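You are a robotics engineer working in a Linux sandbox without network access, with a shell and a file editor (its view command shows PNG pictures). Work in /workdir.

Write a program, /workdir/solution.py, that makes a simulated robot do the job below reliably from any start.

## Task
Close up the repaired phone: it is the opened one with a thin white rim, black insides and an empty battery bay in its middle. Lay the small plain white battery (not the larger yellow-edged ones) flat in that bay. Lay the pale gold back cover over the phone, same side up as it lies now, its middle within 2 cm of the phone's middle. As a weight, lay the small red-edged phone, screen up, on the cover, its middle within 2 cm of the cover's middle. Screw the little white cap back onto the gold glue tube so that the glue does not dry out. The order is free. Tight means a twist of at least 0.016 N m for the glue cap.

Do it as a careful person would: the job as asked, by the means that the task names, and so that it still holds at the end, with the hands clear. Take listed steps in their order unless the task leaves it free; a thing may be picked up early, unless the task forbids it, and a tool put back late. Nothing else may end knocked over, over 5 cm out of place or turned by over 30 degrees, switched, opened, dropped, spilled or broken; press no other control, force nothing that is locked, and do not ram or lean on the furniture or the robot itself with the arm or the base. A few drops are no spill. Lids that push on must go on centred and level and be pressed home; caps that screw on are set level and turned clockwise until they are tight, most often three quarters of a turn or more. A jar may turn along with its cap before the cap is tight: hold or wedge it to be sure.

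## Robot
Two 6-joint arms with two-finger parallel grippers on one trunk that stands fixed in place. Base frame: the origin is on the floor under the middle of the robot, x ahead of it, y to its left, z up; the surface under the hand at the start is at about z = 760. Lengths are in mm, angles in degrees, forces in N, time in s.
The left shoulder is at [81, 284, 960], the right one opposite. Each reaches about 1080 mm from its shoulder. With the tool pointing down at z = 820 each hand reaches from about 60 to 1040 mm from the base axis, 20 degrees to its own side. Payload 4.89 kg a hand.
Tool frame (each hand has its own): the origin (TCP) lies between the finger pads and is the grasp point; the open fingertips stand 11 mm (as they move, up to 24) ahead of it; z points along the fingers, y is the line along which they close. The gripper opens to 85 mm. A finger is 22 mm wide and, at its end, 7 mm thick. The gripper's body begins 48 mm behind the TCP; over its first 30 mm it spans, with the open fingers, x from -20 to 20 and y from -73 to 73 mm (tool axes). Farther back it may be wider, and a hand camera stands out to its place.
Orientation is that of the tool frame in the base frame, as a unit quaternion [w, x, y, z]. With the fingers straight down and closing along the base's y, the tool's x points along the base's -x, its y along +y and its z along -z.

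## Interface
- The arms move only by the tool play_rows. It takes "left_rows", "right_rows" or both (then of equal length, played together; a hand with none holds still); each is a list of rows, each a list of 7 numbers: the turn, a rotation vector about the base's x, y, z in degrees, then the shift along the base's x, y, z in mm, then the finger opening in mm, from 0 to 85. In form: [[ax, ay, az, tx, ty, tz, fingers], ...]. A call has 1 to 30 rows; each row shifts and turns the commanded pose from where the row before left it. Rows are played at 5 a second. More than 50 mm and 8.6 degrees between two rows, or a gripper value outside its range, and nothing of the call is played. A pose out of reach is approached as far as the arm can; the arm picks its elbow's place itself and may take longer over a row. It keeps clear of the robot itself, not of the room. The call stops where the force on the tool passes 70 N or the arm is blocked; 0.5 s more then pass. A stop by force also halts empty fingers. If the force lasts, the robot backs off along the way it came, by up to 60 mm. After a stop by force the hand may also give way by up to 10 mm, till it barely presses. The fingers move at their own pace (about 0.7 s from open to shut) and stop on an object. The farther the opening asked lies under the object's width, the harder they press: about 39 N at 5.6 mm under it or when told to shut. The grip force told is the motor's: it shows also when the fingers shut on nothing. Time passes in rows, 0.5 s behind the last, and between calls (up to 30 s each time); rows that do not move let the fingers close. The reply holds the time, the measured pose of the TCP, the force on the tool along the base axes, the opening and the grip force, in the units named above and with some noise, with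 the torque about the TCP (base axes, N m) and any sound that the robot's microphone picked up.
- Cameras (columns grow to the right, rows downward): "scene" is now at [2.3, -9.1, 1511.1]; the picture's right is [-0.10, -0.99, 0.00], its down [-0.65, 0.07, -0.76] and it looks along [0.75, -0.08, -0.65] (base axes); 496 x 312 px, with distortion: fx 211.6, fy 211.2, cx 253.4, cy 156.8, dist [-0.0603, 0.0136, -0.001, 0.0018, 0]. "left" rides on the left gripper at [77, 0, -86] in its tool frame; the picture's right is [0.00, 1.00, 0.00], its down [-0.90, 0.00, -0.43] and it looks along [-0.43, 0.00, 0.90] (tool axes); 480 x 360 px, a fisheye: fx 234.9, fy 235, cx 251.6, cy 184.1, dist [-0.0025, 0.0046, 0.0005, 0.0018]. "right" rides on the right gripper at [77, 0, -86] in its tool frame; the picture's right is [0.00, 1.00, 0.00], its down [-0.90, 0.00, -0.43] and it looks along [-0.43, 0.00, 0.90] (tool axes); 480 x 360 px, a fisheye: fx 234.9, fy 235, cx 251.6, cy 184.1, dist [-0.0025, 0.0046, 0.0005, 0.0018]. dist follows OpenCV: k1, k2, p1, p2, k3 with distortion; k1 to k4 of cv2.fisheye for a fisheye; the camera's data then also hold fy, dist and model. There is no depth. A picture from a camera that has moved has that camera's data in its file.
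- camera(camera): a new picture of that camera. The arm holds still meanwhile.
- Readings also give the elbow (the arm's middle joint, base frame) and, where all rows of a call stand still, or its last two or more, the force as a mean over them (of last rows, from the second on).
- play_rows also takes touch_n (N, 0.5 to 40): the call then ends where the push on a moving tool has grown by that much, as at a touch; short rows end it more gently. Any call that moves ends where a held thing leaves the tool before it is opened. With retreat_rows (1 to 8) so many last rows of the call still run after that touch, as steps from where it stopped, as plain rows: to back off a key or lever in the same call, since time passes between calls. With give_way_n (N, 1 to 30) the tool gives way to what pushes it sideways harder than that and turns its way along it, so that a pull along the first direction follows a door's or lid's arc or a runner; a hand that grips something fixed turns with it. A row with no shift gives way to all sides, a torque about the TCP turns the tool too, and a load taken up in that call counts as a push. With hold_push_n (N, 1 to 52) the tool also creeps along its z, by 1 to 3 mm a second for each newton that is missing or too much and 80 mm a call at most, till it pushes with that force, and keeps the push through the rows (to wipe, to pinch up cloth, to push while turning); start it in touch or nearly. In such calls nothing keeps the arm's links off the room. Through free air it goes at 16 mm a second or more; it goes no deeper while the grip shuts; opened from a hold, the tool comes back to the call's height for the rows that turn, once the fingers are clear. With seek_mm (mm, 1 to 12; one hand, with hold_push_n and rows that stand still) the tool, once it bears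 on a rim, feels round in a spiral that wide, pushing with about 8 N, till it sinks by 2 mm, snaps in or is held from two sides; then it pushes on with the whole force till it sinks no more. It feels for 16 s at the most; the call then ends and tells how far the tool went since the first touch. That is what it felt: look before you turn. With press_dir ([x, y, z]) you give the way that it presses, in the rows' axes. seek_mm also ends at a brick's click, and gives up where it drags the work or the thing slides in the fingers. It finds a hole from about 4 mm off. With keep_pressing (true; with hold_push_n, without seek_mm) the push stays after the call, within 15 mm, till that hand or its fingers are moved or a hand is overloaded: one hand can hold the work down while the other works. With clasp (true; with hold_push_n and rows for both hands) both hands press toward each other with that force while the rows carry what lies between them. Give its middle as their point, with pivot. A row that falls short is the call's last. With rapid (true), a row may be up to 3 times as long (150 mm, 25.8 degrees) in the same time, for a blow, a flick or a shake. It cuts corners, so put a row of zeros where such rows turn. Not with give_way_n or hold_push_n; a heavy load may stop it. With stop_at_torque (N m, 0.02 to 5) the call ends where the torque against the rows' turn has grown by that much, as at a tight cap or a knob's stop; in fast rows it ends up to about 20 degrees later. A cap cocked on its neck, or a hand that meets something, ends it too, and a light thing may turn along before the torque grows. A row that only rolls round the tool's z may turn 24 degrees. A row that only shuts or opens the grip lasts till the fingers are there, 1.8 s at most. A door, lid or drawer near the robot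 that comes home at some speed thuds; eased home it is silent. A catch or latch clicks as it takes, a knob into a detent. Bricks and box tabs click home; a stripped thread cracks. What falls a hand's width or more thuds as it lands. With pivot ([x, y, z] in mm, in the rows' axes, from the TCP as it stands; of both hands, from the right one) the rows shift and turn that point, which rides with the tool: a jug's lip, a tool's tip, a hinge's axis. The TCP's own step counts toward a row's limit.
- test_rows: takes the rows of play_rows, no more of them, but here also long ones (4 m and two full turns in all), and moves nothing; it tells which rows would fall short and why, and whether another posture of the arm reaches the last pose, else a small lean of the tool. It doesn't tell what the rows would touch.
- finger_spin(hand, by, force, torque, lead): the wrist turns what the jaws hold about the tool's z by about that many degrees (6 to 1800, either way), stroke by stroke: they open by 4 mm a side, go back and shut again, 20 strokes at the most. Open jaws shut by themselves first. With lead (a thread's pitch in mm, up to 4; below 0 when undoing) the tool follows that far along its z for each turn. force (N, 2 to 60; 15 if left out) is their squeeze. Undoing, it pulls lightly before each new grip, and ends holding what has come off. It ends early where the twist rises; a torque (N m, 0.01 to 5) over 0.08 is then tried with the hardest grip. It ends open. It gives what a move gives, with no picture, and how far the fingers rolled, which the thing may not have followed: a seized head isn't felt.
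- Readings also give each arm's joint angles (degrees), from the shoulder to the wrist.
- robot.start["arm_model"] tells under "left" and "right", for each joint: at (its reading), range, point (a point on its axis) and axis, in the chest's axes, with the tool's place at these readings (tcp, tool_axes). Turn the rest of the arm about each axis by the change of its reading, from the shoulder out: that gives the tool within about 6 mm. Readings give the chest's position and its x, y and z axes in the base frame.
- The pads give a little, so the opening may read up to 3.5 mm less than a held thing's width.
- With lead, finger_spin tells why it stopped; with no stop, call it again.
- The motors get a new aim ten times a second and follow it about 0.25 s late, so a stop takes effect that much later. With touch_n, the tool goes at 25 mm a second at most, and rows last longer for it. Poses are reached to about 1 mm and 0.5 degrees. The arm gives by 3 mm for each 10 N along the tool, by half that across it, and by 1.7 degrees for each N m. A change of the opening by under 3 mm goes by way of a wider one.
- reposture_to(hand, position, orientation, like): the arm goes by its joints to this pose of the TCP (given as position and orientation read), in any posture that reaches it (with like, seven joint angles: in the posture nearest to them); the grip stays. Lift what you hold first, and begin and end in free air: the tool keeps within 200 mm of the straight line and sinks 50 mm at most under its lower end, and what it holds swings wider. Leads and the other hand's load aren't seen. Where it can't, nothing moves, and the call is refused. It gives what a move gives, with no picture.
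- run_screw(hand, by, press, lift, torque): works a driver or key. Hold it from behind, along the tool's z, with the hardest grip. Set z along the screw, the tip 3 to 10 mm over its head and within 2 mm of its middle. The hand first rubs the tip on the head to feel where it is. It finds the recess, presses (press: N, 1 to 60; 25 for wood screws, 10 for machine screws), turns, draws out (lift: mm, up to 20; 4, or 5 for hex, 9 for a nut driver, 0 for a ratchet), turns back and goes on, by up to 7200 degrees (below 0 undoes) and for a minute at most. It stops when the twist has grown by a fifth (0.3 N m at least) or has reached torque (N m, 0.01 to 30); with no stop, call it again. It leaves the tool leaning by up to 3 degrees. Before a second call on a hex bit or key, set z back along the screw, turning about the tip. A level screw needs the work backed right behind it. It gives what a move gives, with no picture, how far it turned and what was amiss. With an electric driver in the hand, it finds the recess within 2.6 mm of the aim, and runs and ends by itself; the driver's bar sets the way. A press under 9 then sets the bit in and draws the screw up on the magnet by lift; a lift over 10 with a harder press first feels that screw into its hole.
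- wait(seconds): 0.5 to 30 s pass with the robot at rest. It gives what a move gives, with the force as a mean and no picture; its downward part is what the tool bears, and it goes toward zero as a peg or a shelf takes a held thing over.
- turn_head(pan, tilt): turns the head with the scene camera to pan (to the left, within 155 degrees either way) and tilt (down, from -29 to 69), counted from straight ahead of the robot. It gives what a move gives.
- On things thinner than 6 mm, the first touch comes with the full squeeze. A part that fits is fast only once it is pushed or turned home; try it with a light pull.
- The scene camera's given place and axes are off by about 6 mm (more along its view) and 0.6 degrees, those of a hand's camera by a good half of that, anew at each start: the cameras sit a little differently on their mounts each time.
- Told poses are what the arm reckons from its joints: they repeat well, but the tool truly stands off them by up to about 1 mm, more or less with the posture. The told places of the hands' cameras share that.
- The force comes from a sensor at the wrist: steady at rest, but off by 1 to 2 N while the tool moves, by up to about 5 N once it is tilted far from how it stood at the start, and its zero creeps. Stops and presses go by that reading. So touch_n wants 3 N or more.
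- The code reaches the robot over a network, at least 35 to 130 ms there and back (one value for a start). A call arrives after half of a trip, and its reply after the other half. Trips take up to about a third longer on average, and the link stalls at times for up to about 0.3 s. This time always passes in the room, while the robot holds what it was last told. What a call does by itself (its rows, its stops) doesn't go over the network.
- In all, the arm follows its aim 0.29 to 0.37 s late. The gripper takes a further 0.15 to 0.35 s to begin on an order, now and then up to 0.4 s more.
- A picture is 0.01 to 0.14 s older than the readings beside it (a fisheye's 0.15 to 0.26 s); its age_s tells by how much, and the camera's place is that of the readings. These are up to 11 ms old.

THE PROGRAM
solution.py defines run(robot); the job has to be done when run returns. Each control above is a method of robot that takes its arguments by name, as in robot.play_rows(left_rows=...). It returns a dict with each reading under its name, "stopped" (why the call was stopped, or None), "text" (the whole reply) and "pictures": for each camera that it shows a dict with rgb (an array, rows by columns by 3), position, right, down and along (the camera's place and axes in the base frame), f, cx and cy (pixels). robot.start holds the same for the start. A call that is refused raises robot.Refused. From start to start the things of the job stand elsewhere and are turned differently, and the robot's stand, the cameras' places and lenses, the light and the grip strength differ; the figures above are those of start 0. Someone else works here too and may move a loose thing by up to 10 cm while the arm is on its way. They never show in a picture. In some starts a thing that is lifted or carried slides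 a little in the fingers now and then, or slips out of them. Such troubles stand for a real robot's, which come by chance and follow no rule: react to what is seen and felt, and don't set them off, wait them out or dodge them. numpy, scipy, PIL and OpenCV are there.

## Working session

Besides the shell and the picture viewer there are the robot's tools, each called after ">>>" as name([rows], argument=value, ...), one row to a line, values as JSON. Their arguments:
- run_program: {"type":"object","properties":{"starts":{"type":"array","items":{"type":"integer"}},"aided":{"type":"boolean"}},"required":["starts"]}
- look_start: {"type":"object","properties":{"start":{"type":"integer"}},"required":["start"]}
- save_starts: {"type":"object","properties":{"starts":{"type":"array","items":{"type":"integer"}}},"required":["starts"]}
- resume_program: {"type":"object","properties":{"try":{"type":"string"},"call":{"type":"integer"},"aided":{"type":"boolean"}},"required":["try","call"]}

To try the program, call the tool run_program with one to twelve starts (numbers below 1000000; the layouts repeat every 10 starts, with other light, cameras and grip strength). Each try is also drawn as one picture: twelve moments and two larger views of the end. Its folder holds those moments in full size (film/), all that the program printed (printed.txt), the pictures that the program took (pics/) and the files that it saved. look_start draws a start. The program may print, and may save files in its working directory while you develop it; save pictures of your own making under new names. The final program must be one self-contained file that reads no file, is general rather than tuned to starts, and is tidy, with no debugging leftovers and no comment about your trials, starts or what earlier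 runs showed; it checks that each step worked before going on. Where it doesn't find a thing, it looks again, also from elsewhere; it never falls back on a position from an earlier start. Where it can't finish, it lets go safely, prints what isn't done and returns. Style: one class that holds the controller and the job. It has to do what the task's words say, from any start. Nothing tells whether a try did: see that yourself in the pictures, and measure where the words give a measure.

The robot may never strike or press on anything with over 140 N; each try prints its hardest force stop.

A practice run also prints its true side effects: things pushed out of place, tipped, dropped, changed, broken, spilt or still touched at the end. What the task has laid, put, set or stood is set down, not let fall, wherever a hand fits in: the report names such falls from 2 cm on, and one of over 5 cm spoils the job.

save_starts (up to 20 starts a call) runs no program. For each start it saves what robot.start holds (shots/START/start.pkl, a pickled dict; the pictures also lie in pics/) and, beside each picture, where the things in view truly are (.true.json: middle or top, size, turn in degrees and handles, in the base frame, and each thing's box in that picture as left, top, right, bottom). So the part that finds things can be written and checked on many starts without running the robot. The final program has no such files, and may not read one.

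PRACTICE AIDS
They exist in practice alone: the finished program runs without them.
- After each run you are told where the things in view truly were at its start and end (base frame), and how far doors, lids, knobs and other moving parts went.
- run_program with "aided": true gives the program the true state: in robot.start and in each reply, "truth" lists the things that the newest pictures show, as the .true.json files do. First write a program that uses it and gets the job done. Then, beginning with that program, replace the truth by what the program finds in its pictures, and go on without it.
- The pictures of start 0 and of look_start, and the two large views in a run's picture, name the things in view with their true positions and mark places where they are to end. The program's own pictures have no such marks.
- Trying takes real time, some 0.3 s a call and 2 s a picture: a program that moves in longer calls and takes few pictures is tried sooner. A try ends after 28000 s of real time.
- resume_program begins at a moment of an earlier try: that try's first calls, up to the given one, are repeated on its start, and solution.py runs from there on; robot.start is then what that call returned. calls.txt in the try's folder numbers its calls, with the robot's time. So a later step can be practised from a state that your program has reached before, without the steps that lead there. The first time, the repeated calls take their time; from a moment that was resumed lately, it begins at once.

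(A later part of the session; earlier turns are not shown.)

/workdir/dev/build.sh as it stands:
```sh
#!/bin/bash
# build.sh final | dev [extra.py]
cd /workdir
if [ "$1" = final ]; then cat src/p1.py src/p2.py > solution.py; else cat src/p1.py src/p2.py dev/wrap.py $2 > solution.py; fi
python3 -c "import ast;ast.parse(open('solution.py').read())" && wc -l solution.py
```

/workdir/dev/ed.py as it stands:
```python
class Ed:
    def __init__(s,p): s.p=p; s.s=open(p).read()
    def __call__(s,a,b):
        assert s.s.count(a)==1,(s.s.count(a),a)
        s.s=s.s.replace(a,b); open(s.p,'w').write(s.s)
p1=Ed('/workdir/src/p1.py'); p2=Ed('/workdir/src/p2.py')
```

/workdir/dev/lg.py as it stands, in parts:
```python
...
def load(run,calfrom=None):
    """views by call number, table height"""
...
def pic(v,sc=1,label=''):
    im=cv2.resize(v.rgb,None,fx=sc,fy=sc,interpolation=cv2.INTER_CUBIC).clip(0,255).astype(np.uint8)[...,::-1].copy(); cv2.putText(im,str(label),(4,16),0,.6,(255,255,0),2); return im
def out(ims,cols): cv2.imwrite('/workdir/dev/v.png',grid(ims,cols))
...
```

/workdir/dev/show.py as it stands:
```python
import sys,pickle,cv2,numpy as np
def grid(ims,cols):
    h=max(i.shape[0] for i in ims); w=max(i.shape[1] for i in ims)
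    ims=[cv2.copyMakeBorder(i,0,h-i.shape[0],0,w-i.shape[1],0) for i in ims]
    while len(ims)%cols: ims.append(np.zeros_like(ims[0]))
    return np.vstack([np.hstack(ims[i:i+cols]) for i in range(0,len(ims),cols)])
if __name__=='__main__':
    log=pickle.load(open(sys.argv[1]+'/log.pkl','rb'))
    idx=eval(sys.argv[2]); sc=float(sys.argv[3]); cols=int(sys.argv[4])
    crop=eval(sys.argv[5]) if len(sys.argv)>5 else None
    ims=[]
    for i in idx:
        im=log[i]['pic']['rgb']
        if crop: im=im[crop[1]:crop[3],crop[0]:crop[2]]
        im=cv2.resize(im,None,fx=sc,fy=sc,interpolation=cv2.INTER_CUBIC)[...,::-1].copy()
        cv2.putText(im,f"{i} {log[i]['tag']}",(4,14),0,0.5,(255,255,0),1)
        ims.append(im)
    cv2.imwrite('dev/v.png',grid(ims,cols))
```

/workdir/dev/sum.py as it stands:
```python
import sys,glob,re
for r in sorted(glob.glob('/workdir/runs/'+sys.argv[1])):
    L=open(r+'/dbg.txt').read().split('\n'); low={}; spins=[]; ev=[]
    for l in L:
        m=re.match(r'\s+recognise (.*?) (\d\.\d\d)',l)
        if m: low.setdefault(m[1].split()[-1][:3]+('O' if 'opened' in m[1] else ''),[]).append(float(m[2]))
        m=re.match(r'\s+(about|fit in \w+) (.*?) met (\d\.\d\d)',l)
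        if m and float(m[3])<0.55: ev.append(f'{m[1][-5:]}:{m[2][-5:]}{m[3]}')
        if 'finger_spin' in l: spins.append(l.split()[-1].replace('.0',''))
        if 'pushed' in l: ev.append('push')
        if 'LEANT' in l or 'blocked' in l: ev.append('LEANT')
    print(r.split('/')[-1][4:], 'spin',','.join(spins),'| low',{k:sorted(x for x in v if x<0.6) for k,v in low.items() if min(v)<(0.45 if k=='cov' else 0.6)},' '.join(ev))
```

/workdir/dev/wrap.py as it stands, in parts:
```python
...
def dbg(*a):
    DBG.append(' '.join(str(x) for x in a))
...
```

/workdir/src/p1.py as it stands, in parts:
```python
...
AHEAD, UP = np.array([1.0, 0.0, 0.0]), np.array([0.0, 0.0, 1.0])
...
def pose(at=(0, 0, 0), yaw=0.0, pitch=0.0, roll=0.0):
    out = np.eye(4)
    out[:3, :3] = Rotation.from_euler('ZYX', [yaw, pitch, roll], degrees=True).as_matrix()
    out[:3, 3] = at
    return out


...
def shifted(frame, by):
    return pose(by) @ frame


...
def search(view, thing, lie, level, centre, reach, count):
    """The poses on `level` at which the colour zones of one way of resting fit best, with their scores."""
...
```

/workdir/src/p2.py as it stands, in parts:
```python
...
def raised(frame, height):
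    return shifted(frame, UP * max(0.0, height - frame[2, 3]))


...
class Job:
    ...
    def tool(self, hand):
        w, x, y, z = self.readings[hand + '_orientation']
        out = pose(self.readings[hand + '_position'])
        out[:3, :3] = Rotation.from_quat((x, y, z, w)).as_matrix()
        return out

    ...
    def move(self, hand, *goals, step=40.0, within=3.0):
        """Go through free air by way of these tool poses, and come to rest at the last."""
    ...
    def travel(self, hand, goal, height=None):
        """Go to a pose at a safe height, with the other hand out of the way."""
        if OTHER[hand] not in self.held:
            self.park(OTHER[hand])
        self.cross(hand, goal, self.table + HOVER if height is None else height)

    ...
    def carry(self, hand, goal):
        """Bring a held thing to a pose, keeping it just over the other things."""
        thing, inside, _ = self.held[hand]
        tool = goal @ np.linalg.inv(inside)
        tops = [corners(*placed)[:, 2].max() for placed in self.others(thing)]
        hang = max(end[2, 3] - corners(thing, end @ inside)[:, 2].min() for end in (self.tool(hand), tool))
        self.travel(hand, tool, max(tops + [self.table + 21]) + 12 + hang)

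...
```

>>> run_program(starts=[86,87,88,89,90,91,92,93,94,95,96,97])

```text
start 86: the program ran to its end; ended at 675 s after 306 calls; force stops 0; side effects: none; picture: runs/029_start86/film.png
truly, at the start (base frame, mm): spare battery middle [516.0, 356.0, 762.0], turned 9.0 degrees; battery bay top [855.0, 126.0, 776.0], turned -90.0 degrees; back cover middle [657.0, -4.0, 763.0], turned -90.0 degrees; opened phone middle [874.0, 127.0, 776.0], turned -90.0 degrees; phone middle [558.0, 75.0, 765.0], turned -90.0 degrees; glue tube middle [719.0, -103.0, 769.0], turned -45.0 degrees; glue cap middle [720.0, -230.0, 771.0], turned -90.0 degrees; screwdriver middle [849.0, 225.0, 775.0], turned -155.0 degrees; speaker module middle [811.0, 127.0, 778.0], turned -90.0 degrees; wallet flap middle [939.0, -305.0, 773.0], turned to 0.0 degrees (shut 178.0, open 0.0); bit wallet middle [945.0, -202.0, 778.0], turned -93.0 degrees; opening strip middle [879.0, -31.0, 772.0], turned -85.0 degrees; screw dish middle [715.0, -575.0, 767.0], turned -90.0 degrees; backless phone middle [978.0, 301.0, 783.0], turned -87.0 degrees
truly, at the end (base frame, mm): battery bay top [855.0, 126.0, 776.0], turned -90.0 degrees; back cover middle [874.0, 127.0, 783.0], turned -90.0 degrees; opened phone middle [874.0, 127.0, 776.0], turned -90.0 degrees; phone middle [874.0, 126.0, 786.0], turned -89.0 degrees; glue tube middle [719.0, -101.0, 769.0], turned -45.0 degrees; screw dish middle [715.0, -575.0, 767.0], turned -90.0 degrees; swivel cap middle [824.0, 279.0, 775.0], turned to 0.0 degrees (shut 0.0, open 360.0); screwdriver middle [849.0, 225.0, 775.0], turned -155.0 degrees
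truly, parts that move: wallet flap turns from 178 (shut) to 0 (open) degrees: 0 at the start, 0 to 0 on the way, 0 at the end; tweezer leg turns from 0 (shut) to 3 (open) degrees: -0 at the start, -0 to -0 on the way, -0 at the end; swivel cap turns from 0 (shut) to 360 (open) degrees: 0 at the start, 0 to 0 on the way, 0 at the end; power key slides from 0 (shut) to 1 (open) mm: -0 at the start, -0 to -0 on the way, -0 at the end
The battery slipped out of the fingers.
The glue cap slipped out of the fingers.
The glue cap slipped out of the fingers.
All done.
calls 307 t 675.1 cpu 53

start 87: the program ran to its end; ended at 601 s after 283 calls; force stops 0; side effects: none; picture: runs/029_start87/film.png
truly, at the start (base frame, mm): spare battery middle [589.0, 187.0, 762.0], turned -32.0 degrees; battery bay top [855.0, 176.0, 776.0], turned -90.0 degrees; back cover middle [563.0, 45.0, 763.0], turned -90.0 degrees; opened phone middle [874.0, 177.0, 776.0], turned -90.0 degrees; phone middle [602.0, -47.0, 765.0], turned -90.0 degrees; glue tube middle [719.0, -53.0, 769.0], turned -45.0 degrees; glue cap middle [720.0, -180.0, 771.0], turned -90.0 degrees; speaker module middle [811.0, 177.0, 778.0], turned -90.0 degrees; screwdriver middle [849.0, 275.0, 775.0], turned -155.0 degrees
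truly, at the end (base frame, mm): battery bay top [855.0, 176.0, 776.0], turned -90.0 degrees; back cover middle [874.0, 176.0, 783.0], turned -90.0 degrees; opened phone middle [874.0, 177.0, 776.0], turned -90.0 degrees; phone middle [874.0, 177.0, 786.0], turned -90.0 degrees; glue tube middle [718.0, -54.0, 769.0], turned -45.0 degrees; screw dish middle [715.0, -525.0, 767.0], turned -90.0 degrees; swivel cap middle [824.0, 329.0, 775.0], turned to 0.0 degrees (shut 0.0, open 360.0); screwdriver middle [849.0, 275.0, 775.0], turned -155.0 degrees
truly, parts that move: temperature dial turns from 0 (shut) to 120 (open) degrees: 0 at the start, 0 to 0 on the way, 0 at the end; tweezer leg turns from 0 (shut) to 3 (open) degrees: -0 at the start, -0 to -0 on the way, -0 at the end; swivel cap turns from 0 (shut) to 360 (open) degrees: 0 at the start, 0 to 0 on the way, 0 at the end; wallet flap turns from 178 (shut) to 0 (open) degrees: 0 at the start, 0 to 0 on the way, 0 at the end; power key slides from 0 (shut) to 1 (open) mm: -0 at the start, -0 to -0 on the way, -0 at the end
The battery slipped out of the fingers.
The glue cap slipped out of the fingers.
All done.
calls 284 t 601.3 cpu 51

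start 88: the program ran to its end; ended at 560 s after 251 calls; force stops 0; side effects: none; picture: runs/029_start88/film.png
truly, at the start (base frame, mm): spare battery middle [514.0, 352.0, 762.0], turned 34.0 degrees; battery bay top [805.0, 126.0, 776.0], turned -90.0 degrees; back cover middle [529.0, -122.0, 763.0], turned -90.0 degrees; opened phone middle [824.0, 127.0, 776.0], turned -90.0 degrees; phone middle [424.0, 80.0, 765.0], turned -90.0 degrees; glue tube middle [669.0, -103.0, 769.0], turned -45.0 degrees; glue cap middle [670.0, -230.0, 771.0], turned -90.0 degrees; speaker module middle [761.0, 127.0, 778.0], turned -90.0 degrees; screwdriver middle [799.0, 225.0, 775.0], turned -155.0 degrees; opening strip middle [829.0, -31.0, 772.0], turned -85.0 degrees; bit wallet middle [895.0, -202.0, 778.0], turned -93.0 degrees
truly, at the end (base frame, mm): battery bay top [805.0, 126.0, 776.0], turned -90.0 degrees; back cover middle [824.0, 126.0, 783.0], turned -90.0 degrees; opened phone middle [824.0, 127.0, 776.0], turned -90.0 degrees; phone middle [824.0, 127.0, 786.0], turned -89.0 degrees; glue tube middle [667.0, -107.0, 769.0], turned -44.0 degrees; screw dish middle [665.0, -575.0, 767.0], turned -90.0 degrees; swivel cap middle [774.0, 279.0, 775.0], turned to 0.0 degrees (shut 0.0, open 360.0); screwdriver middle [799.0, 225.0, 775.0], turned -155.0 degrees; temperature dial middle [763.0, -678.0, 790.0], turned to 0.0 degrees (shut 0.0, open 120.0); glue cap middle [695.0, -77.0, 769.0], turned 136.0 degrees
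truly, parts that move: temperature dial turns from 0 (shut) to 120 (open) degrees: 0 at the start, 0 to 0 on the way, 0 at the end; tweezer leg turns from 0 (shut) to 3 (open) degrees: -0 at the start, -0 to -0 on the way, -0 at the end; swivel cap turns from 0 (shut) to 360 (open) degrees: 0 at the start, 0 to 0 on the way, 0 at the end; wallet flap turns from 178 (shut) to 0 (open) degrees: 0 at the start, 0 to 0 on the way, 0 at the end; power key slides from 0 (shut) to 1 (open) mm: -0 at the start, -0 to -0 on the way, -0 at the end
The back cover slipped out of the fingers.
The glue cap slipped out of the fingers.
All done.
calls 252 t 559.6 cpu 48

start 89: the program ran to its end; ended at 425 s after 178 calls; force stops 0; side effects: none; picture: runs/029_start89/film.png
truly, at the start (base frame, mm): spare battery middle [776.0, 436.0, 762.0], turned -22.0 degrees; battery bay top [905.0, 226.0, 776.0], turned -90.0 degrees; back cover middle [538.0, 233.0, 763.0], turned -90.0 degrees; opened phone middle [924.0, 227.0, 776.0], turned -90.0 degrees; phone middle [635.0, -39.0, 765.0], turned -90.0 degrees; glue tube middle [769.0, -3.0, 769.0], turned -45.0 degrees; glue cap middle [770.0, -130.0, 771.0], turned -90.0 degrees; screwdriver middle [899.0, 325.0, 775.0], turned -155.0 degrees; speaker module middle [861.0, 227.0, 778.0], turned -90.0 degrees; board cover middle [968.0, 227.0, 778.0], turned -90.0 degrees; backless phone middle [1028.0, 400.0, 783.0], turned -87.0 degrees; long phone frame middle [1027.0, 399.0, 775.0], turned -85.0 degrees; nylon spudger middle [1029.0, 356.0, 774.0], turned -87.0 degrees; pry stick middle [1039.0, 332.0, 773.0], turned -94.0 degrees; pry lever middle [1043.0, 318.0, 774.0], turned -97.0 degrees
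truly, at the end (base frame, mm): battery bay top [905.0, 226.0, 776.0], turned -90.0 degrees; back cover middle [924.0, 226.0, 783.0], turned -90.0 degrees; opened phone middle [924.0, 227.0, 776.0], turned -90.0 degrees; phone middle [924.0, 227.0, 786.0], turned -89.0 degrees; glue tube middle [768.0, -2.0, 769.0], turned -46.0 degrees; screw dish middle [765.0, -475.0, 767.0], turned -90.0 degrees; swivel cap middle [874.0, 379.0, 775.0], turned to 0.0 degrees (shut 0.0, open 360.0); temperature dial middle [863.0, -578.0, 790.0], turned to 0.0 degrees (shut 0.0, open 120.0)
truly, parts that move: tweezer leg turns from 0 (shut) to 3 (open) degrees: -0 at the start, -0 to -0 on the way, -0 at the end; temperature dial turns from 0 (shut) to 120 (open) degrees: 0 at the start, 0 to 0 on the way, 0 at the end; swivel cap turns from 0 (shut) to 360 (open) degrees: 0 at the start, 0 to 0 on the way, 0 at the end; wallet flap turns from 178 (shut) to 0 (open) degrees: 0 at the start, 0 to 0 on the way, 0 at the end; power key slides from 0 (shut) to 1 (open) mm: -0 at the start, -0 to -0 on the way, -0 at the end
All done.
calls 179 t 425.3 cpu 44

start 90: the program ran to its end; ended at 568 s after 261 calls; force stops 0; side effects: none; picture: runs/029_start90/film.png
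truly, at the start (base frame, mm): spare battery middle [585.0, 361.0, 762.0], turned 72.0 degrees; battery bay top [855.0, 226.0, 776.0], turned -90.0 degrees; back cover middle [721.0, 244.0, 763.0], turned -90.0 degrees; opened phone middle [874.0, 227.0, 776.0], turned -90.0 degrees; phone middle [545.0, -22.0, 765.0], turned -90.0 degrees; glue tube middle [719.0, -3.0, 769.0], turned -45.0 degrees; glue cap middle [720.0, -130.0, 771.0], turned -90.0 degrees; screwdriver middle [849.0, 325.0, 775.0], turned -155.0 degrees; speaker module middle [811.0, 227.0, 778.0], turned -90.0 degrees; screw dish middle [715.0, -475.0, 767.0], turned -90.0 degrees; wallet flap middle [939.0, -205.0, 773.0], turned to 0.0 degrees (shut 178.0, open 0.0); bit wallet middle [945.0, -102.0, 778.0], turned -93.0 degrees; backless phone middle [978.0, 401.0, 783.0], turned -87.0 degrees; opening strip middle [880.0, 69.0, 772.0], turned -85.0 degrees; long phone frame middle [977.0, 399.0, 775.0], turned -85.0 degrees; board cover middle [918.0, 227.0, 778.0], turned -90.0 degrees
truly, at the end (base frame, mm): battery bay top [855.0, 226.0, 776.0], turned -90.0 degrees; back cover middle [874.0, 225.0, 783.0], turned -90.0 degrees; opened phone middle [874.0, 227.0, 776.0], turned -90.0 degrees; phone middle [873.0, 226.0, 786.0], turned -89.0 degrees; glue tube middle [718.0, -1.0, 769.0], turned -45.0 degrees; screw dish middle [715.0, -475.0, 767.0], turned -90.0 degrees; swivel cap middle [824.0, 379.0, 775.0], turned to 0.0 degrees (shut 0.0, open 360.0); screwdriver middle [849.0, 325.0, 775.0], turned -155.0 degrees
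truly, parts that move: wallet flap turns from 178 (shut) to 0 (open) degrees: 0 at the start, 0 to 0 on the way, 0 at the end; temperature dial turns from 0 (shut) to 120 (open) degrees: 0 at the start, 0 to 0 on the way, 0 at the end; warming plate switch turns from -12 (shut) to 12 (open) degrees: -12 at the start, -12 to -12 on the way, -12 at the end; tweezer leg turns from 0 (shut) to 3 (open) degrees: -0 at the start, -0 to -0 on the way, -0 at the end; swivel cap turns from 0 (shut) to 360 (open) degrees: 0 at the start, 0 to 0 on the way, 0 at the end; power key slides from 0 (shut) to 1 (open) mm: -0 at the start, -0 to -0 on the way, -0 at the end; clamp jaw turns from 0 (shut) to 20 (open) degrees: -0.2 at the start, -0.2 to -0.2 on the way, -0.2 at the end
The battery slipped out of the fingers.
The battery slipped out of the fingers.
The glue cap slipped out of the fingers.
All done.
calls 262 t 568.1 cpu 49

start 91: the program ran to its end; ended at 443 s after 184 calls; force stops 0; side effects: none; picture: runs/029_start91/film.png
truly, at the start (base frame, mm): spare battery middle [600.0, 332.0, 762.0], turned 108.0 degrees; battery bay top [855.0, 126.0, 776.0], turned -90.0 degrees; back cover middle [493.0, 68.0, 763.0], turned -90.0 degrees; opened phone middle [874.0, 127.0, 776.0], turned -90.0 degrees; phone middle [586.0, -61.0, 765.0], turned -90.0 degrees; glue tube middle [719.0, -103.0, 769.0], turned -45.0 degrees; glue cap middle [720.0, -230.0, 771.0], turned -90.0 degrees; screwdriver middle [849.0, 225.0, 775.0], turned -155.0 degrees; speaker module middle [811.0, 127.0, 778.0], turned -90.0 degrees; board cover middle [918.0, 127.0, 778.0], turned -90.0 degrees; backless phone middle [978.0, 301.0, 783.0], turned -87.0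 degrees; long phone frame middle [977.0, 299.0, 775.0], turned -85.0 degrees; nylon spudger middle [979.0, 256.0, 774.0], turned -87.0 degrees; tweezer leg middle [889.0, 17.0, 776.0], turned to -0.0 degrees (shut 0.0, open 3.0); pry lever middle [993.0, 218.0, 774.0], turned -97.0 degrees; pry stick middle [989.0, 232.0, 773.0], turned -94.0 degrees
truly, at the end (base frame, mm): battery bay top [855.0, 126.0, 776.0], turned -90.0 degrees; back cover middle [874.0, 121.0, 783.0], turned -90.0 degrees; opened phone middle [874.0, 127.0, 776.0], turned -90.0 degrees; phone middle [874.0, 122.0, 786.0], turned -90.0 degrees; glue tube middle [719.0, -103.0, 769.0], turned -46.0 degrees; screw dish middle [715.0, -575.0, 767.0], turned -90.0 degrees; swivel cap middle [824.0, 279.0, 775.0], turned to 0.0 degrees (shut 0.0, open 360.0); screwdriver middle [849.0, 225.0, 775.0], turned -155.0 degrees
truly, parts that move: tweezer leg turns from 0 (shut) to 3 (open) degrees: -0 at the start, -0 to -0 on the way, -0 at the end; swivel cap turns from 0 (shut) to 360 (open) degrees: 0 at the start, 0 to 0 on the way, 0 at the end; wallet flap turns from 178 (shut) to 0 (open) degrees: 0 at the start, 0 to 0 on the way, 0 at the end; clamp jaw turns from 0 (shut) to 20 (open) degrees: -0.2 at the start, -0.2 to -0.2 on the way, -0.2 at the end; power key slides from 0 (shut) to 1 (open) mm: -0 at the start, -0 to -0 on the way, -0 at the end
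The back cover slipped out of the fingers.
All done.
calls 185 t 442.5 cpu 44

start 92: the program ran to its end; ended at 449 s after 190 calls; force stops 0; side effects: none; picture: runs/029_start92/film.png
truly, at the start (base frame, mm): spare battery middle [516.0, 179.0, 762.0], turned 9.0 degrees; battery bay top [905.0, 126.0, 776.0], turned -90.0 degrees; back cover middle [654.0, 228.0, 763.0], turned -90.0 degrees; opened phone middle [924.0, 127.0, 776.0], turned -90.0 degrees; phone middle [515.0, -4.0, 765.0], turned -90.0 degrees; glue tube middle [769.0, -103.0, 769.0], turned -45.0 degrees; glue cap middle [770.0, -230.0, 771.0], turned -90.0 degrees; speaker module middle [861.0, 127.0, 778.0], turned -90.0 degrees; screwdriver middle [899.0, 225.0, 775.0], turned -155.0 degrees; screw dish middle [765.0, -575.0, 767.0], turned -90.0 degrees; wallet flap middle [989.0, -305.0, 773.0], turned to 0.0 degrees (shut 178.0, open 0.0); bit wallet middle [995.0, -202.0, 778.0], turned -93.0 degrees; board cover middle [968.0, 127.0, 778.0], turned -90.0 degrees
truly, at the end (base frame, mm): battery bay top [905.0, 126.0, 776.0], turned -90.0 degrees; back cover middle [924.0, 126.0, 783.0], turned -90.0 degrees; opened phone middle [924.0, 127.0, 776.0], turned -90.0 degrees; phone middle [923.0, 126.0, 786.0], turned -90.0 degrees; glue tube middle [768.0, -104.0, 769.0], turned -44.0 degrees; screw dish middle [765.0, -575.0, 767.0], turned -90.0 degrees; swivel cap middle [874.0, 279.0, 775.0], turned to 0.0 degrees (shut 0.0, open 360.0)
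truly, parts that move: wallet flap turns from 178 (shut) to 0 (open) degrees: 0 at the start, 0 to 0 on the way, 0 at the end; tweezer leg turns from 0 (shut) to 3 (open) degrees: -0 at the start, -0 to -0 on the way, -0 at the end; swivel cap turns from 0 (shut) to 360 (open) degrees: 0 at the start, 0 to 0 on the way, 0 at the end; power key slides from 0 (shut) to 1 (open) mm: -0 at the start, -0 to -0 on the way, -0 at the end
All done.
calls 191 t 448.9 cpu 41

start 93: the program ran to its end; ended at 527 s after 229 calls; force stops 0; side effects: none; picture: runs/029_start93/film.png
truly, at the start (base frame, mm): spare battery middle [429.0, 331.0, 762.0], turned -144.0 degrees; battery bay top [805.0, 126.0, 776.0], turned -90.0 degrees; back cover middle [483.0, 57.0, 763.0], turned -90.0 degrees; opened phone middle [824.0, 127.0, 776.0], turned -90.0 degrees; phone middle [553.0, -157.0, 765.0], turned -90.0 degrees; glue tube middle [669.0, -103.0, 769.0], turned -45.0 degrees; glue cap middle [670.0, -230.0, 771.0], turned -90.0 degrees; screwdriver middle [799.0, 225.0, 775.0], turned -155.0 degrees; speaker module middle [761.0, 127.0, 778.0], turned -90.0 degrees; opening strip middle [829.0, -31.0, 772.0], turned -85.0 degrees; bit wallet middle [895.0, -202.0, 778.0], turned -93.0 degrees; tweezer leg middle [839.0, 17.0, 776.0], turned to -0.0 degrees (shut 0.0, open 3.0); wallet flap middle [889.0, -305.0, 773.0], turned to 0.0 degrees (shut 178.0, open 0.0); board cover middle [868.0, 127.0, 778.0], turned -90.0 degrees; backless phone middle [928.0, 301.0, 783.0], turned -87.0 degrees; long phone frame middle [927.0, 299.0, 775.0], turned -85.0 degrees
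truly, at the end (base frame, mm): battery bay top [805.0, 126.0, 776.0], turned -90.0 degrees; back cover middle [823.0, 126.0, 783.0], turned -90.0 degrees; opened phone middle [824.0, 127.0, 776.0], turned -90.0 degrees; phone middle [822.0, 127.0, 786.0], turned -89.0 degrees; glue tube middle [665.0, -107.0, 769.0], turned -44.0 degrees; screw dish middle [665.0, -575.0, 767.0], turned -90.0 degrees; swivel cap middle [774.0, 279.0, 775.0], turned to 0.0 degrees (shut 0.0, open 360.0); screwdriver middle [799.0, 225.0, 775.0], turned -155.0 degrees; temperature dial middle [763.0, -678.0, 790.0], turned to 0.0 degrees (shut 0.0, open 120.0); glue cap middle [694.0, -77.0, 769.0], turned 136.0 degrees
truly, parts that move: tweezer leg turns from 0 (shut) to 3 (open) degrees: -0 at the start, -0 to -0 on the way, -0 at the end; wallet flap turns from 178 (shut) to 0 (open) degrees: 0 at the start, 0 to 0 on the way, 0 at the end; swivel cap turns from 0 (shut) to 360 (open) degrees: 0 at the start, 0 to 0 on the way, 0 at the end; temperature dial turns from 0 (shut) to 120 (open) degrees: 0 at the start, 0 to 0 on the way, 0 at the end; clamp jaw turns from 0 (shut) to 20 (open) degrees: -0.2 at the start, -0.2 to -0.2 on the way, -0.2 at the end; power key slides from 0 (shut) to 1 (open) mm: -0 at the start, -0 to -0 on the way, -0 at the end
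The glue cap slipped out of the fingers.
All done.
calls 230 t 527.2 cpu 46

start 94: the program ran to its end; ended at 667 s after 337 calls; force stops 0; side effects: none; picture: runs/029_start94/film.png
truly, at the start (base frame, mm): spare battery middle [614.0, 154.0, 762.0], turned 70.0 degrees; battery bay top [805.0, 126.0, 776.0], turned -90.0 degrees; back cover middle [427.0, 101.0, 763.0], turned -90.0 degrees; opened phone middle [824.0, 127.0, 776.0], turned -90.0 degrees; phone middle [615.0, 62.0, 765.0], turned -90.0 degrees; glue tube middle [669.0, -103.0, 769.0], turned -45.0 degrees; screwdriver middle [799.0, 225.0, 775.0], turned -155.0 degrees; speaker module middle [761.0, 127.0, 778.0], turned -90.0 degrees; glue cap middle [670.0, -230.0, 771.0], turned -90.0 degrees; board cover middle [868.0, 127.0, 778.0], turned -90.0 degrees; backless phone middle [928.0, 301.0, 783.0], turned -87.0 degrees; long phone frame middle [927.0, 299.0, 775.0], turned -85.0 degrees; nylon spudger middle [929.0, 256.0, 774.0], turned -87.0 degrees; pry stick middle [939.0, 232.0, 773.0], turned -94.0 degrees; pry lever middle [943.0, 218.0, 774.0], turned -97.0 degrees; steel spudger middle [943.0, 245.0, 773.0], turned -90.0 degrees
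truly, at the end (base frame, mm): battery bay top [807.0, 127.0, 776.0], turned -90.0 degrees; back cover middle [825.0, 127.0, 783.0], turned -91.0 degrees; opened phone middle [826.0, 128.0, 776.0], turned -90.0 degrees; phone middle [825.0, 127.0, 786.0], turned -91.0 degrees; glue tube middle [669.0, -103.0, 769.0], turned -45.0 degrees; screw dish middle [665.0, -575.0, 767.0], turned -90.0 degrees; swivel cap middle [774.0, 279.0, 775.0], turned to 0.0 degrees (shut 0.0, open 360.0); screwdriver middle [799.0, 225.0, 775.0], turned -155.0 degrees; temperature dial middle [763.0, -678.0, 790.0], turned to 0.0 degrees (shut 0.0, open 120.0); glue cap middle [698.0, -74.0, 769.0], turned 135.0 degrees
truly, parts that move: tweezer leg turns from 0 (shut) to 3 (open) degrees: -0 at the start, -0 to -0 on the way, -0 at the end; swivel cap turns from 0 (shut) to 360 (open) degrees: 0 at the start, 0 to 0 on the way, 0 at the end; temperature dial turns from 0 (shut) to 120 (open) degrees: 0 at the start, 0 to 0 on the way, 0 at the end; wallet flap turns from 178 (shut) to 0 (open) degrees: 0 at the start, 0 to 0 on the way, 0 at the end; power key slides from 0 (shut) to 1 (open) mm: -0 at the start, -0 to -0 on the way, -0 at the end
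The back cover slipped out of the fingers.
The red phone slipped out of the fingers.
The red phone slipped out of the fingers.
The red phone slipped out of the fingers.
All done.
calls 338 t 666.9 cpu 54

start 95: the program ran to its end; ended at 429 s after 185 calls; force stops 0; side effects: none; picture: runs/029_start95/film.png
truly, at the start (base frame, mm): spare battery middle [469.0, 317.0, 762.0], turned -44.0 degrees; battery bay top [855.0, 226.0, 776.0], turned -90.0 degrees; back cover middle [639.0, 106.0, 763.0], turned -90.0 degrees; opened phone middle [874.0, 228.0, 776.0], turned -90.0 degrees; phone middle [512.0, -36.0, 765.0], turned -90.0 degrees; glue tube middle [719.0, -3.0, 769.0], turned -45.0 degrees; glue cap middle [720.0, -130.0, 771.0], turned -90.0 degrees; screwdriver middle [849.0, 325.0, 775.0], turned -155.0 degrees; speaker module middle [811.0, 228.0, 778.0], turned -90.0 degrees
truly, at the end (base frame, mm): battery bay top [855.0, 226.0, 776.0], turned -90.0 degrees; back cover middle [874.0, 226.0, 783.0], turned -90.0 degrees; opened phone middle [874.0, 227.0, 776.0], turned -90.0 degrees; phone middle [873.0, 226.0, 786.0], turned -90.0 degrees; glue tube middle [719.0, -4.0, 769.0], turned -45.0 degrees; screw dish middle [715.0, -475.0, 767.0], turned -90.0 degrees; swivel cap middle [824.0, 379.0, 775.0], turned to 0.0 degrees (shut 0.0, open 360.0); screwdriver middle [849.0, 325.0, 775.0], turned -155.0 degrees; temperature dial middle [813.0, -578.0, 790.0], turned to 0.0 degrees (shut 0.0, open 120.0)
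truly, parts that move: temperature dial turns from 0 (shut) to 120 (open) degrees: 0 at the start, 0 to 0 on the way, 0 at the end; warming plate switch turns from -12 (shut) to 12 (open) degrees: -12 at the start, -12 to -12 on the way, -12 at the end; tweezer leg turns from 0 (shut) to 3 (open) degrees: -0 at the start, -0 to -0 on the way, -0 at the end; swivel cap turns from 0 (shut) to 360 (open) degrees: 0 at the start, 0 to 0 on the way, 0 at the end; wallet flap turns from 178 (shut) to 0 (open) degrees: 0 at the start, 0 to 0 on the way, 0 at the end; power key slides from 0 (shut) to 1 (open) mm: -0 at the start, -0 to -0 on the way, -0 at the end
All done.
calls 186 t 428.6 cpu 44

start 96: the program ran to its end; ended at 849 s after 452 calls; force stops 0; side effects: none; picture: runs/029_start96/film.png
truly, at the start (base frame, mm): spare battery middle [516.0, 356.0, 762.0], turned 9.0 degrees; battery bay top [855.0, 126.0, 776.0], turned -90.0 degrees; back cover middle [657.0, -4.0, 763.0], turned -90.0 degrees; opened phone middle [874.0, 127.0, 776.0], turned -90.0 degrees; phone middle [558.0, 75.0, 765.0], turned -90.0 degrees; glue tube middle [719.0, -103.0, 769.0], turned -45.0 degrees; glue cap middle [720.0, -230.0, 771.0], turned -90.0 degrees
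truly, at the end (base frame, mm): battery bay top [886.0, 125.0, 776.0], turned -92.0 degrees; back cover middle [906.0, 125.0, 783.0], turned -91.0 degrees; opened phone middle [905.0, 126.0, 776.0], turned -92.0 degrees; phone middle [906.0, 126.0, 786.0], turned -91.0 degrees; glue tube middle [718.0, -102.0, 769.0], turned -47.0 degrees; screw dish middle [715.0, -575.0, 767.0], turned -90.0 degrees; swivel cap middle [824.0, 279.0, 775.0], turned to 0.0 degrees (shut 0.0, open 360.0); screwdriver middle [849.0, 225.0, 775.0], turned -155.0 degrees
truly, parts that move: swivel cap turns from 0 (shut) to 360 (open) degrees: 0 at the start, 0 to 0 on the way, 0 at the end; tweezer leg turns from 0 (shut) to 3 (open) degrees: -0 at the start, -0 to -0 on the way, -0 at the end; wallet flap turns from 178 (shut) to 0 (open) degrees: 0 at the start, 0 to 0 on the way, 0 at the end; power key slides from 0 (shut) to 1 (open) mm: -0 at the start, -0 to -0 on the way, -0 at the end; clamp jaw turns from 0 (shut) to 20 (open) degrees: -0.2 at the start, -0.2 to -0.2 on the way, -0.2 at the end
The battery slipped out of the fingers.
The red phone slipped out of the fingers.
The back cover is not where it was.
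The opened phone is not where it was.
While letting go, the back cover slipped out of the fingers.
The back cover slipped out of the fingers.
The glue cap slipped out of the fingers.
All done.
calls 453 t 849.1 cpu 62

start 97: the program ran to its end; ended at 662 s after 299 calls; force stops 0; side effects: none; picture: runs/029_start97/film.png
truly, at the start (base frame, mm): spare battery middle [589.0, 187.0, 762.0], turned -32.0 degrees; battery bay top [855.0, 176.0, 776.0], turned -90.0 degrees; back cover middle [563.0, 45.0, 763.0], turned -90.0 degrees; opened phone middle [874.0, 177.0, 776.0], turned -90.0 degrees; phone middle [602.0, -47.0, 765.0], turned -90.0 degrees; glue tube middle [719.0, -53.0, 769.0], turned -45.0 degrees; glue cap middle [720.0, -180.0, 771.0], turned -90.0 degrees; screwdriver middle [849.0, 275.0, 775.0], turned -155.0 degrees; speaker module middle [811.0, 177.0, 778.0], turned -90.0 degrees; screw dish middle [715.0, -525.0, 767.0], turned -90.0 degrees; wallet flap middle [939.0, -255.0, 773.0], turned to 0.0 degrees (shut 178.0, open 0.0); bit wallet middle [945.0, -152.0, 778.0], turned -93.0 degrees; board cover middle [918.0, 177.0, 778.0], turned -90.0 degrees; backless phone middle [978.0, 351.0, 783.0], turned -87.0 degrees; long phone frame middle [977.0, 349.0, 775.0], turned -85.0 degrees; opening strip middle [879.0, 19.0, 772.0], turned -85.0 degrees
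truly, at the end (base frame, mm): battery bay top [855.0, 176.0, 776.0], turned -90.0 degrees; back cover middle [873.0, 176.0, 783.0], turned -90.0 degrees; opened phone middle [874.0, 177.0, 776.0], turned -90.0 degrees; phone middle [873.0, 177.0, 786.0], turned -90.0 degrees; glue tube middle [720.0, -52.0, 769.0], turned -45.0 degrees; screw dish middle [715.0, -525.0, 767.0], turned -90.0 degrees; swivel cap middle [824.0, 329.0, 775.0], turned to 0.0 degrees (shut 0.0, open 360.0); screwdriver middle [849.0, 275.0, 775.0], turned -155.0 degrees; temperature dial middle [813.0, -628.0, 790.0], turned to 0.0 degrees (shut 0.0, open 120.0)
truly, parts that move: wallet flap turns from 178 (shut) to 0 (open) degrees: 0 at the start, 0 to 0 on the way, 0 at the end; temperature dial turns from 0 (shut) to 120 (open) degrees: 0 at the start, 0 to 0 on the way, 0 at the end; tweezer leg turns from 0 (shut) to 3 (open) degrees: -0 at the start, -0 to -0 on the way, -0 at the end; swivel cap turns from 0 (shut) to 360 (open) degrees: 0 at the start, 0 to 0 on the way, 0 at the end; clamp jaw turns from 0 (shut) to 20 (open) degrees: -0.2 at the start, -0.2 to -0.2 on the way, -0.2 at the end; power key slides from 0 (shut) to 1 (open) mm: -0 at the start, -0 to -0 on the way, -0 at the end
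The battery slipped out of the fingers.
The back cover slipped out of the fingers.
The glue cap slipped out of the fingers.
The glue cap slipped out of the fingers.
All done.
calls 300 t 662.0 cpu 52
```

```bash
cd /workdir && python3 dev/sum.py '029*' | cut -c1-200; sed -n '/picked red phone/,/recognise glue tube/p' runs/029_start96/dbg.txt | grep -v -E '\] lower|\] rise' | cut -c1-125 | head -75
```

```text
start86 spin 349,0,0 | low {} 
start87 spin 352,1,0 | low {'bat': [0.31, 0.31, 0.47], 'cap': [0.15, 0.2, 0.2]} 
start88 spin 341,1,1 | low {} 
start89 spin 381,1,1 | low {} 
start90 spin 351,1,1 | low {} push
start91 spin 351,1,1 | low {} 
start92 spin 351,1,6 | low {} 
start93 spin 351,1,1 | low {} about: tube0.54
start94 spin 340,1,0 | low {'pho': [0.17, 0.18, 0.38, 0.44]} 
start95 spin 358,1,1 | low {} 
start96 spin 355,1,7 | low {'cov': [0.35, 0.36, 0.39, 0.46, 0.46, 0.5]} about:phone0.53 n lay:cover0.33 n lay:phone0.12
start97 spin 350,1,0 | low {} 
[138] picked red phone left [ -4.    0.   20.2 180.    0.  180. ] open 62.2 F 23.8 tool [553.4  74.8 780.3 180.    0.2 179.9]
  [139] t=245.8 play_rows: stopped in row 12 (left hand): the held thing left the tool; the commanded pose is now the 
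  recognise red phone 0.75 [874.4 147.3 781.   -9.4  -0.2  -1.1]
  recognise red phone 0.78 [874.3 147.4 780.9  -9.5  -0.   -1. ]
  recognise back cover 0.46 [872.1 132.  780.2  -0.3   0.    0. ]
  recognise back cover 0.36 [871.2 131.1 780.3  -3.7   0.    0. ]
  recognise back cover 0.35 [871.  131.2 780.3  -3.6   0.    0. ]
  about red phone met 0.96 d=[ 0.3 -0.1  0.4  0.   0.   0.1]
[159] picked red phone left [ -4.    0.   20.2 180.    0.  180. ] open 62.2 F 26.8 tool [ 870.5  148.4  805.4  170.9    0.  -
  about red phone met 0.93 d=[-0.5 -0.2  0.2  0.2 -0.1 -0. ]
  fit in lay back cover met 0.57 d=[-1.   0.9 -0.  -0.6 -0.   0. ]
[166] set down goal [871.1 132.9 781.2  -0.9   0.    0. ]
  recognise red phone 0.73 [872.  132.1 784.7  -1.1   1.2  -5.9]
  recognise back cover 0.39 [871.9 136.  780.3  -0.1   0.    0. ]
  recognise back cover 0.61 [872.7 144.1 780.5  -9.2   0.    0. ]
  about red phone met 0.92 d=[-0.2  0.1  0.3  0.  -0.3  0. ]
[182] picked red phone left [ -4.    0.   20.2 180.    0.  180. ] open 62.2 F 18.9 tool [ 868.7  134.6  805.3  178.8   -1.  -
  about red phone met 1.00 d=[ 0.3  0.2  0.2 -0.2 -0.5  0.3]
[189] set down goal [670.  130.  760.4   0.    0.    0. ]
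  recognise back cover 0.80 [872.7 144.1 780.5  -9.2   0.    0. ]
  about back cover met 0.84 d=[ 0.   0.1 -0.   0.   0.  -0.1]
[201] picked back cover left [ -0.   0.  16. 180.   0. 180.] open 73.3 F 20.8 tool [872.7 143.8 797.  170.4   0.1 179.6]
  about back cover met 0.83 d=[-0.1 -0.1  0.3  0.   0.2 -0.3]
  fit in lay opened phone met 1.00 d=[-0.5  0.6 -0.  -0.1 -0.   0. ]
[209] set down goal [873.3 127.5 780.    0.1   0.    0. ]
  recognise back cover 0.72 [873.6 127.4 780.   -0.1   0.    0. ]
  recognise red phone 0.94 [669.7 129.9 760.6  -0.    0.    0. ]
  about red phone met 1.00 d=[ 0.4 -0.2  0.4  0.  -0.1 -0. ]
[224] picked red phone left [ -4.    0.   20.2 180.    0.  180. ] open 62.2 F 19.4 tool [ 666.   129.8  780.9  180.    -0.3 -
  about red phone met 0.53 d=[-5.8  0.4 -9.  -0.8 -9.1  0. ]
  fit in lay back cover met 0.33 d=[-0.5 -1.3  0.   0.2  0.  -0. ]
[231] set down goal [670.  130.  760.4   0.    0.    0. ]
  recognise back cover 0.72 [931.6 125.2 780.1  -1.5   0.    0. ]
  recognise back cover 0.69 [931.7 124.4 781.   -1.5   0.    0. ]
  about back cover met 0.81 d=[-0.4  0.6 -0.2  0.   0.3 -0.1]
[248] picked back cover left [-12.   0.  16. 180.   0. 180.] open 72.9 F 20.7 tool [919.3 125.5 797.3 178.6   0.2 179.8]
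  about back cover met 0.82 d=[-0.1 -0.1  0.1  0.1  0.5 -0.2]
  fit in lay opened phone met 0.12 d=[-0.9  0.  -0.   0.1  0.  -0. ]
  [253] t=422.0 play_rows: stopped in row 4 (left hand): the held thing left the tool; the commanded pose is now the  
[254] set_down TROUBLE the back cover slipped out of the fingers
  recognise back cover 0.88 [551.  -48.1 760.8   0.5   0.    0. ]
  recognise opened phone 0.88 [905.  126.1 772.6  -1.7   0.    0. ]
  recognise opened phone 0.90 [905.2 125.7 772.6  -1.7   0.    0. ]
  recognise battery 0.98 [885.1 125.1 776.6  -1.7   0.    0. ]
  recognise battery 0.97 [885.2 125.2 776.7  -1.5   0.    0. ]
  recognise back cover 0.91 [550.8 -48.1 761.    0.6   0.    0. ]
  about back cover met 0.83 d=[-0.3 -0.  -0.2 -0.   0.2  0. ]
[288] picked back cover left [ -0.   0.  16. 180.   0. 180.] open 72.9 F 21.4 tool [ 550.3  -48.5  776.2 -179.4    0.1  179.8
  [289] t=471.4 play_rows: stopped in row 5 (left hand): the held thing left the tool; the commanded pose is now the  
  recognise back cover 0.93 [599.1 -14.9 760.9  -0.2   0.    0. ]
  recognise opened phone 0.78 [905.  126.  772.7  -1.2   0.    0. ]
  recognise battery 0.93 [885.2 125.  776.9  -1.3   0.    0. ]
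  recognise back cover 0.89 [598.9 -15.1 760.9  -0.1   0.    0. ]
  about back cover met 0.85 d=[-0.1  0.3 -0.  -0.   0.2  0. ]
[310] picked back cover left [ -0.   0.  16. 180.   0. 180.] open 72.9 F 21.2 tool [599.1 -14.6 776.7 179.9  -0.  179.7]
  about back cover met 0.85 d=[-0.1  0.  -0.2  0.   0.3 -0.1]
  fit in lay opened phone met 0.88 d=[ 0.   0.3  0.  -0.1 -0.   0. ]
[316] set down goal [905.1 126.2 780.2  -1.3   0.    0. ]
  recognise back cover 0.77 [905.2 126.1 780.4  -1.2   0.    0. ]
  recognise red phone 0.96 [642.4 130.  760.8  -0.1   0.    0. ]
  about red phone met 1.00 d=[ 0.3  0.1  0.2 -0.1 -0.1 -0. ]
[332] picked red phone left [ -4.    0.   20.2 180.    0.  180. ] open 62.2 F 24.3 tool [ 639.1  129.7  780.8  179.9   -0.2 -
  about red phone met 0.93 d=[ 0.  -0.  -0.1  0.1 -0.  -0.1]
  fit in lay back cover met 1.00 d=[ 0.2 -0.1 -0.   0.2 -0.  -0. ]
[338] set down goal [905.5 126.1 781.4  -1.    0.    0. ]
  recognise red phone 0.92 [905.3 126.3 781.2  -1.    0.    0. ]
  recognise back cover 0.50 [905.3 126.2 780.6  -1.1   0.    0. ]
  recognise glue tube 0.84 [ 718.2 -103.4  760.5   44.4    0.     0. ]
```

```bash
cd /workdir/dev && cat > t24.py <<'E'
from lg import *
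V,z,log=load('029_start96')
for i in range(217,232):
    n,kw,rep=log[i]
    if n=='camera': print(i,'camera'); continue
    r=np.array(kw.get('left_rows',[[0]*7])); print(i,n,len(r),r[:,:6].sum(0),r[-1,6],rep['left_position'],rep['left_opening'],rep['left_gripper_force'],rep['left_force'],(rep['stopped'] or '')[:30], [l for l in rep['text'].split('\n') if 'sound' in l or 'heard' in l])
idx=[i for i in V if 209<i<236]; print(idx)
out([pic(V[i],0.9,i) for i in idx if i>=213][:8],3)
E
python3 t24.py
```

```text
217 camera
218 play_rows 4 [ -0.   -0.5  -0.  -23.5  29.6  -0.1] 85.0 [666.3, 129.3, 832.8] 83.2 0.1 [0.1, -0.2, 0.3]  []
219 play_rows 3 [  0.2   0.1  -0.   -0.6   0.6 -34.9] 78.0 [665.7, 129.9, 797.6] 78.1 0.0 [0.8, 0.2, 0.4]  []
220 play_rows 23 [  0.   0.   0.   0.   0. -27.] 78.0 [666.1, 129.6, 773.9] 78.4 0.0 [0.3, -0.4, 0.9] stopped in row 23 (left hand): []
221 play_rows 2 [ 0.1  0.1 -0.  -0.4  0.3  6.7] 78.0 [664.9, 129.9, 780.2] 78.1 0.1 [0.6, 0.2, -0.2]  []
222 play_rows 3 [-0.3  0.2 -0.   0.8 -0.   0.4] 78.0 [666.0, 129.8, 780.9] 78.1 0.1 [0.3, 0.2, 0.1]  []
223 camera
224 play_rows 3 [0. 0. 0. 0. 0. 0.] 54.0 [666.0, 129.8, 780.9] 62.2 19.4 [-0.3, 0.0, 0.1]  []
225 play_rows 9 [  0.   -0.   -0.1 203.5  -2.4  34. ] 54.0 [870.4, 128.0, 816.7] 62.2 24.2 [-1.0, -0.4, 3.8]  []
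226 camera
227 play_rows 8 [   0.1    9.1    1.  -194.1    1.6  -14. ] 54.0 [675.2, 129.2, 800.9] 62.2 24.8 [0.6, 0.0, -0.8]  []
228 play_rows 3 [-0.  -0.1  0.2  1.1  0.4 -3.2] 54.0 [676.3, 129.2, 797.7] 62.2 24.2 [-0.1, -0.9, -0.7]  []
229 play_rows 30 [  0.   0.   0.   0.   0. -35.] 54.0 [677.1, 129.7, 789.4] 61.4 23.6 [0.0, -0.1, 0.6] stopped in row 10 (left hand): []
230 play_rows 3 [0. 0. 0. 0. 0. 0.] 72.0 [677.0, 129.7, 789.5] 72.9 0.0 [0.1, -0.3, -0.6]  []
231 play_rows 4 [-0.  0. -0.  0.  0. 25.] 72.0 [676.8, 129.8, 814.3] 72.9 0.1 [0.2, -0.4, -0.4]  []
[211, 213, 215, 217, 223, 226, 234]
```

View /workdir/dev/v.png

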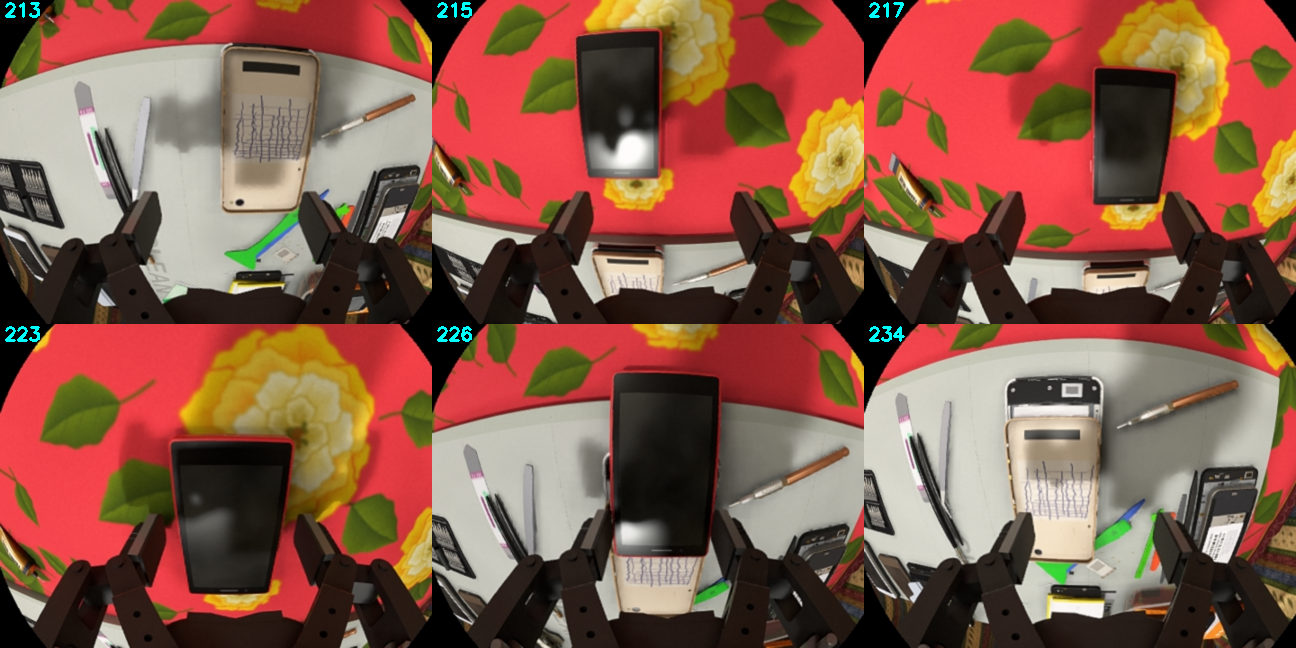

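```bash
cd /workdir/dev && cat > t25.py <<'E'
import glob,re,numpy as np
half={'battery':32,'back cover':70,'red phone':57,'glue tube':47}
res={k:[] for k in half}
for r in sorted(glob.glob('/workdir/runs/02[45689]_*')):
    L=open(r+'/dbg.txt').read().split('\n')
    for a,b in zip(L,L[1:]):
        m=re.search(r'picked (.*?) (left|right)',a); n=re.search(r'about (.*?) met (\S+) d=\[(.*?)\]',b)
        if m and n and m[1]==n[1] and m[1] in half:
            d=np.array(n[3].split(),float); sag=-d[2]+half[m[1]]*abs(np.sin(np.radians(d[4])))
            res[m[1]].append((round(sag,1),r[-2:],n[2],d[[0,2,4]].tolist()))
for k,v in res.items():
    v.sort(reverse=True); print(k,len(v),'median',np.median([x[0] for x in v])); 
    for x in v[:6]: print('   ',float(x[0]),*x[1:])
E
python3 t25.py
```

```text
battery 49 median 0.1
    3.1 63 0.71 [-3.4, -0.4, -4.9]
    1.4 82 0.96 [1.7, -1.1, 0.6]
    1.4 49 0.95 [0.6, -0.7, 1.3]
    1.0 85 0.93 [-0.1, -0.7, -0.5]
    0.8 94 0.94 [-0.3, -0.6, 0.3]
    0.8 51 0.92 [-0.2, -0.7, -0.1]
back cover 58 median 0.5
    3.3 73 0.80 [-0.0, -2.9, 0.3]
    3.1 86 0.80 [-0.2, -2.7, 0.3]
    1.3 54 0.80 [-0.3, 0.0, 1.1]
    1.2 50 0.79 [0.1, -0.7, 0.4]
    1.1 95 0.82 [0.3, -0.7, 0.3]
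    1.1 69 0.84 [0.2, -0.7, 0.3]
red phone 56 median 0.5
    18.0 96 0.53 [-5.8, -9.0, -9.1]
    8.6 65 0.86 [0.0, -6.7, 1.9]
    7.8 86 0.83 [-0.1, -5.6, 2.2]
    6.9 76 0.87 [-0.5, -5.3, 1.6]
    5.7 59 0.84 [-0.4, -4.2, 1.5]
    5.0 71 0.89 [0.3, -3.5, 1.5]
glue tube 71 median -1.0
    5.7 93 0.56 [-5.5, -2.1, -4.4]
    4.3 89 0.74 [3.4, -0.4, -4.7]
    4.0 79 0.71 [3.3, 0.0, -4.9]
    3.8 58 0.63 [-5.0, -1.3, -3.0]
    3.5 47 0.65 [-4.3, -1.2, 2.8]
    2.8 51 0.71 [4.5, 1.3, -5.0]
```

```bash
cd /workdir/dev && python3 - <<'E'
from ed import *
p2("""        self.travel(hand, tool, max(tops + [self.table + 21]) + 12 + hang)
""","""        height = max(tops + [self.table + 21]) + LIFT + hang
        self.move(hand, raised(self.tool(hand), height))
        self.travel(hand, tool, height)
""")
p2('''"""Bring a held thing to a pose, keeping it just over the other things."""''','''"""Lift a held thing clear of the others, and only then bring it across to a pose."""''')
p2("""SURE, LIKELY =""","""LIFT = 22.0  # what a carried thing keeps from those under it: it may sag in the fingers
SURE, LIKELY =""")
p2("shifted(goal, (0, aside, 14))","shifted(goal, (0, aside, LIFT + 3))")
p2("shifted(tool @ inside, UP * 14)","shifted(tool @ inside, UP * LIFT)")
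p2("self.carry(hand, shifted(goal, UP * 14))","self.carry(hand, shifted(goal, UP * LIFT))")
E
cd .. && grep -n "14" src/p2.py | head; dev/build.sh dev
```

```text
122:        found = pinches((180,), (10,), (0,), 22, (24, 14), 17, 0.5, 8.0)
124:        found = pinches(range(0, 360, 30), (0,), (0,), 10, (26, 14), 6, 7.0, 8.0)
127:                 for grasp in pinches(yaws, (2.5 if lean else -3,), (lean,), 10, (26, 14), 6, 0.5, 4.0, cost)]
151:SWEEP = {'left': ((560, 140), (860, 140), (880, 350), (560, 350)),
1650 solution.py
```

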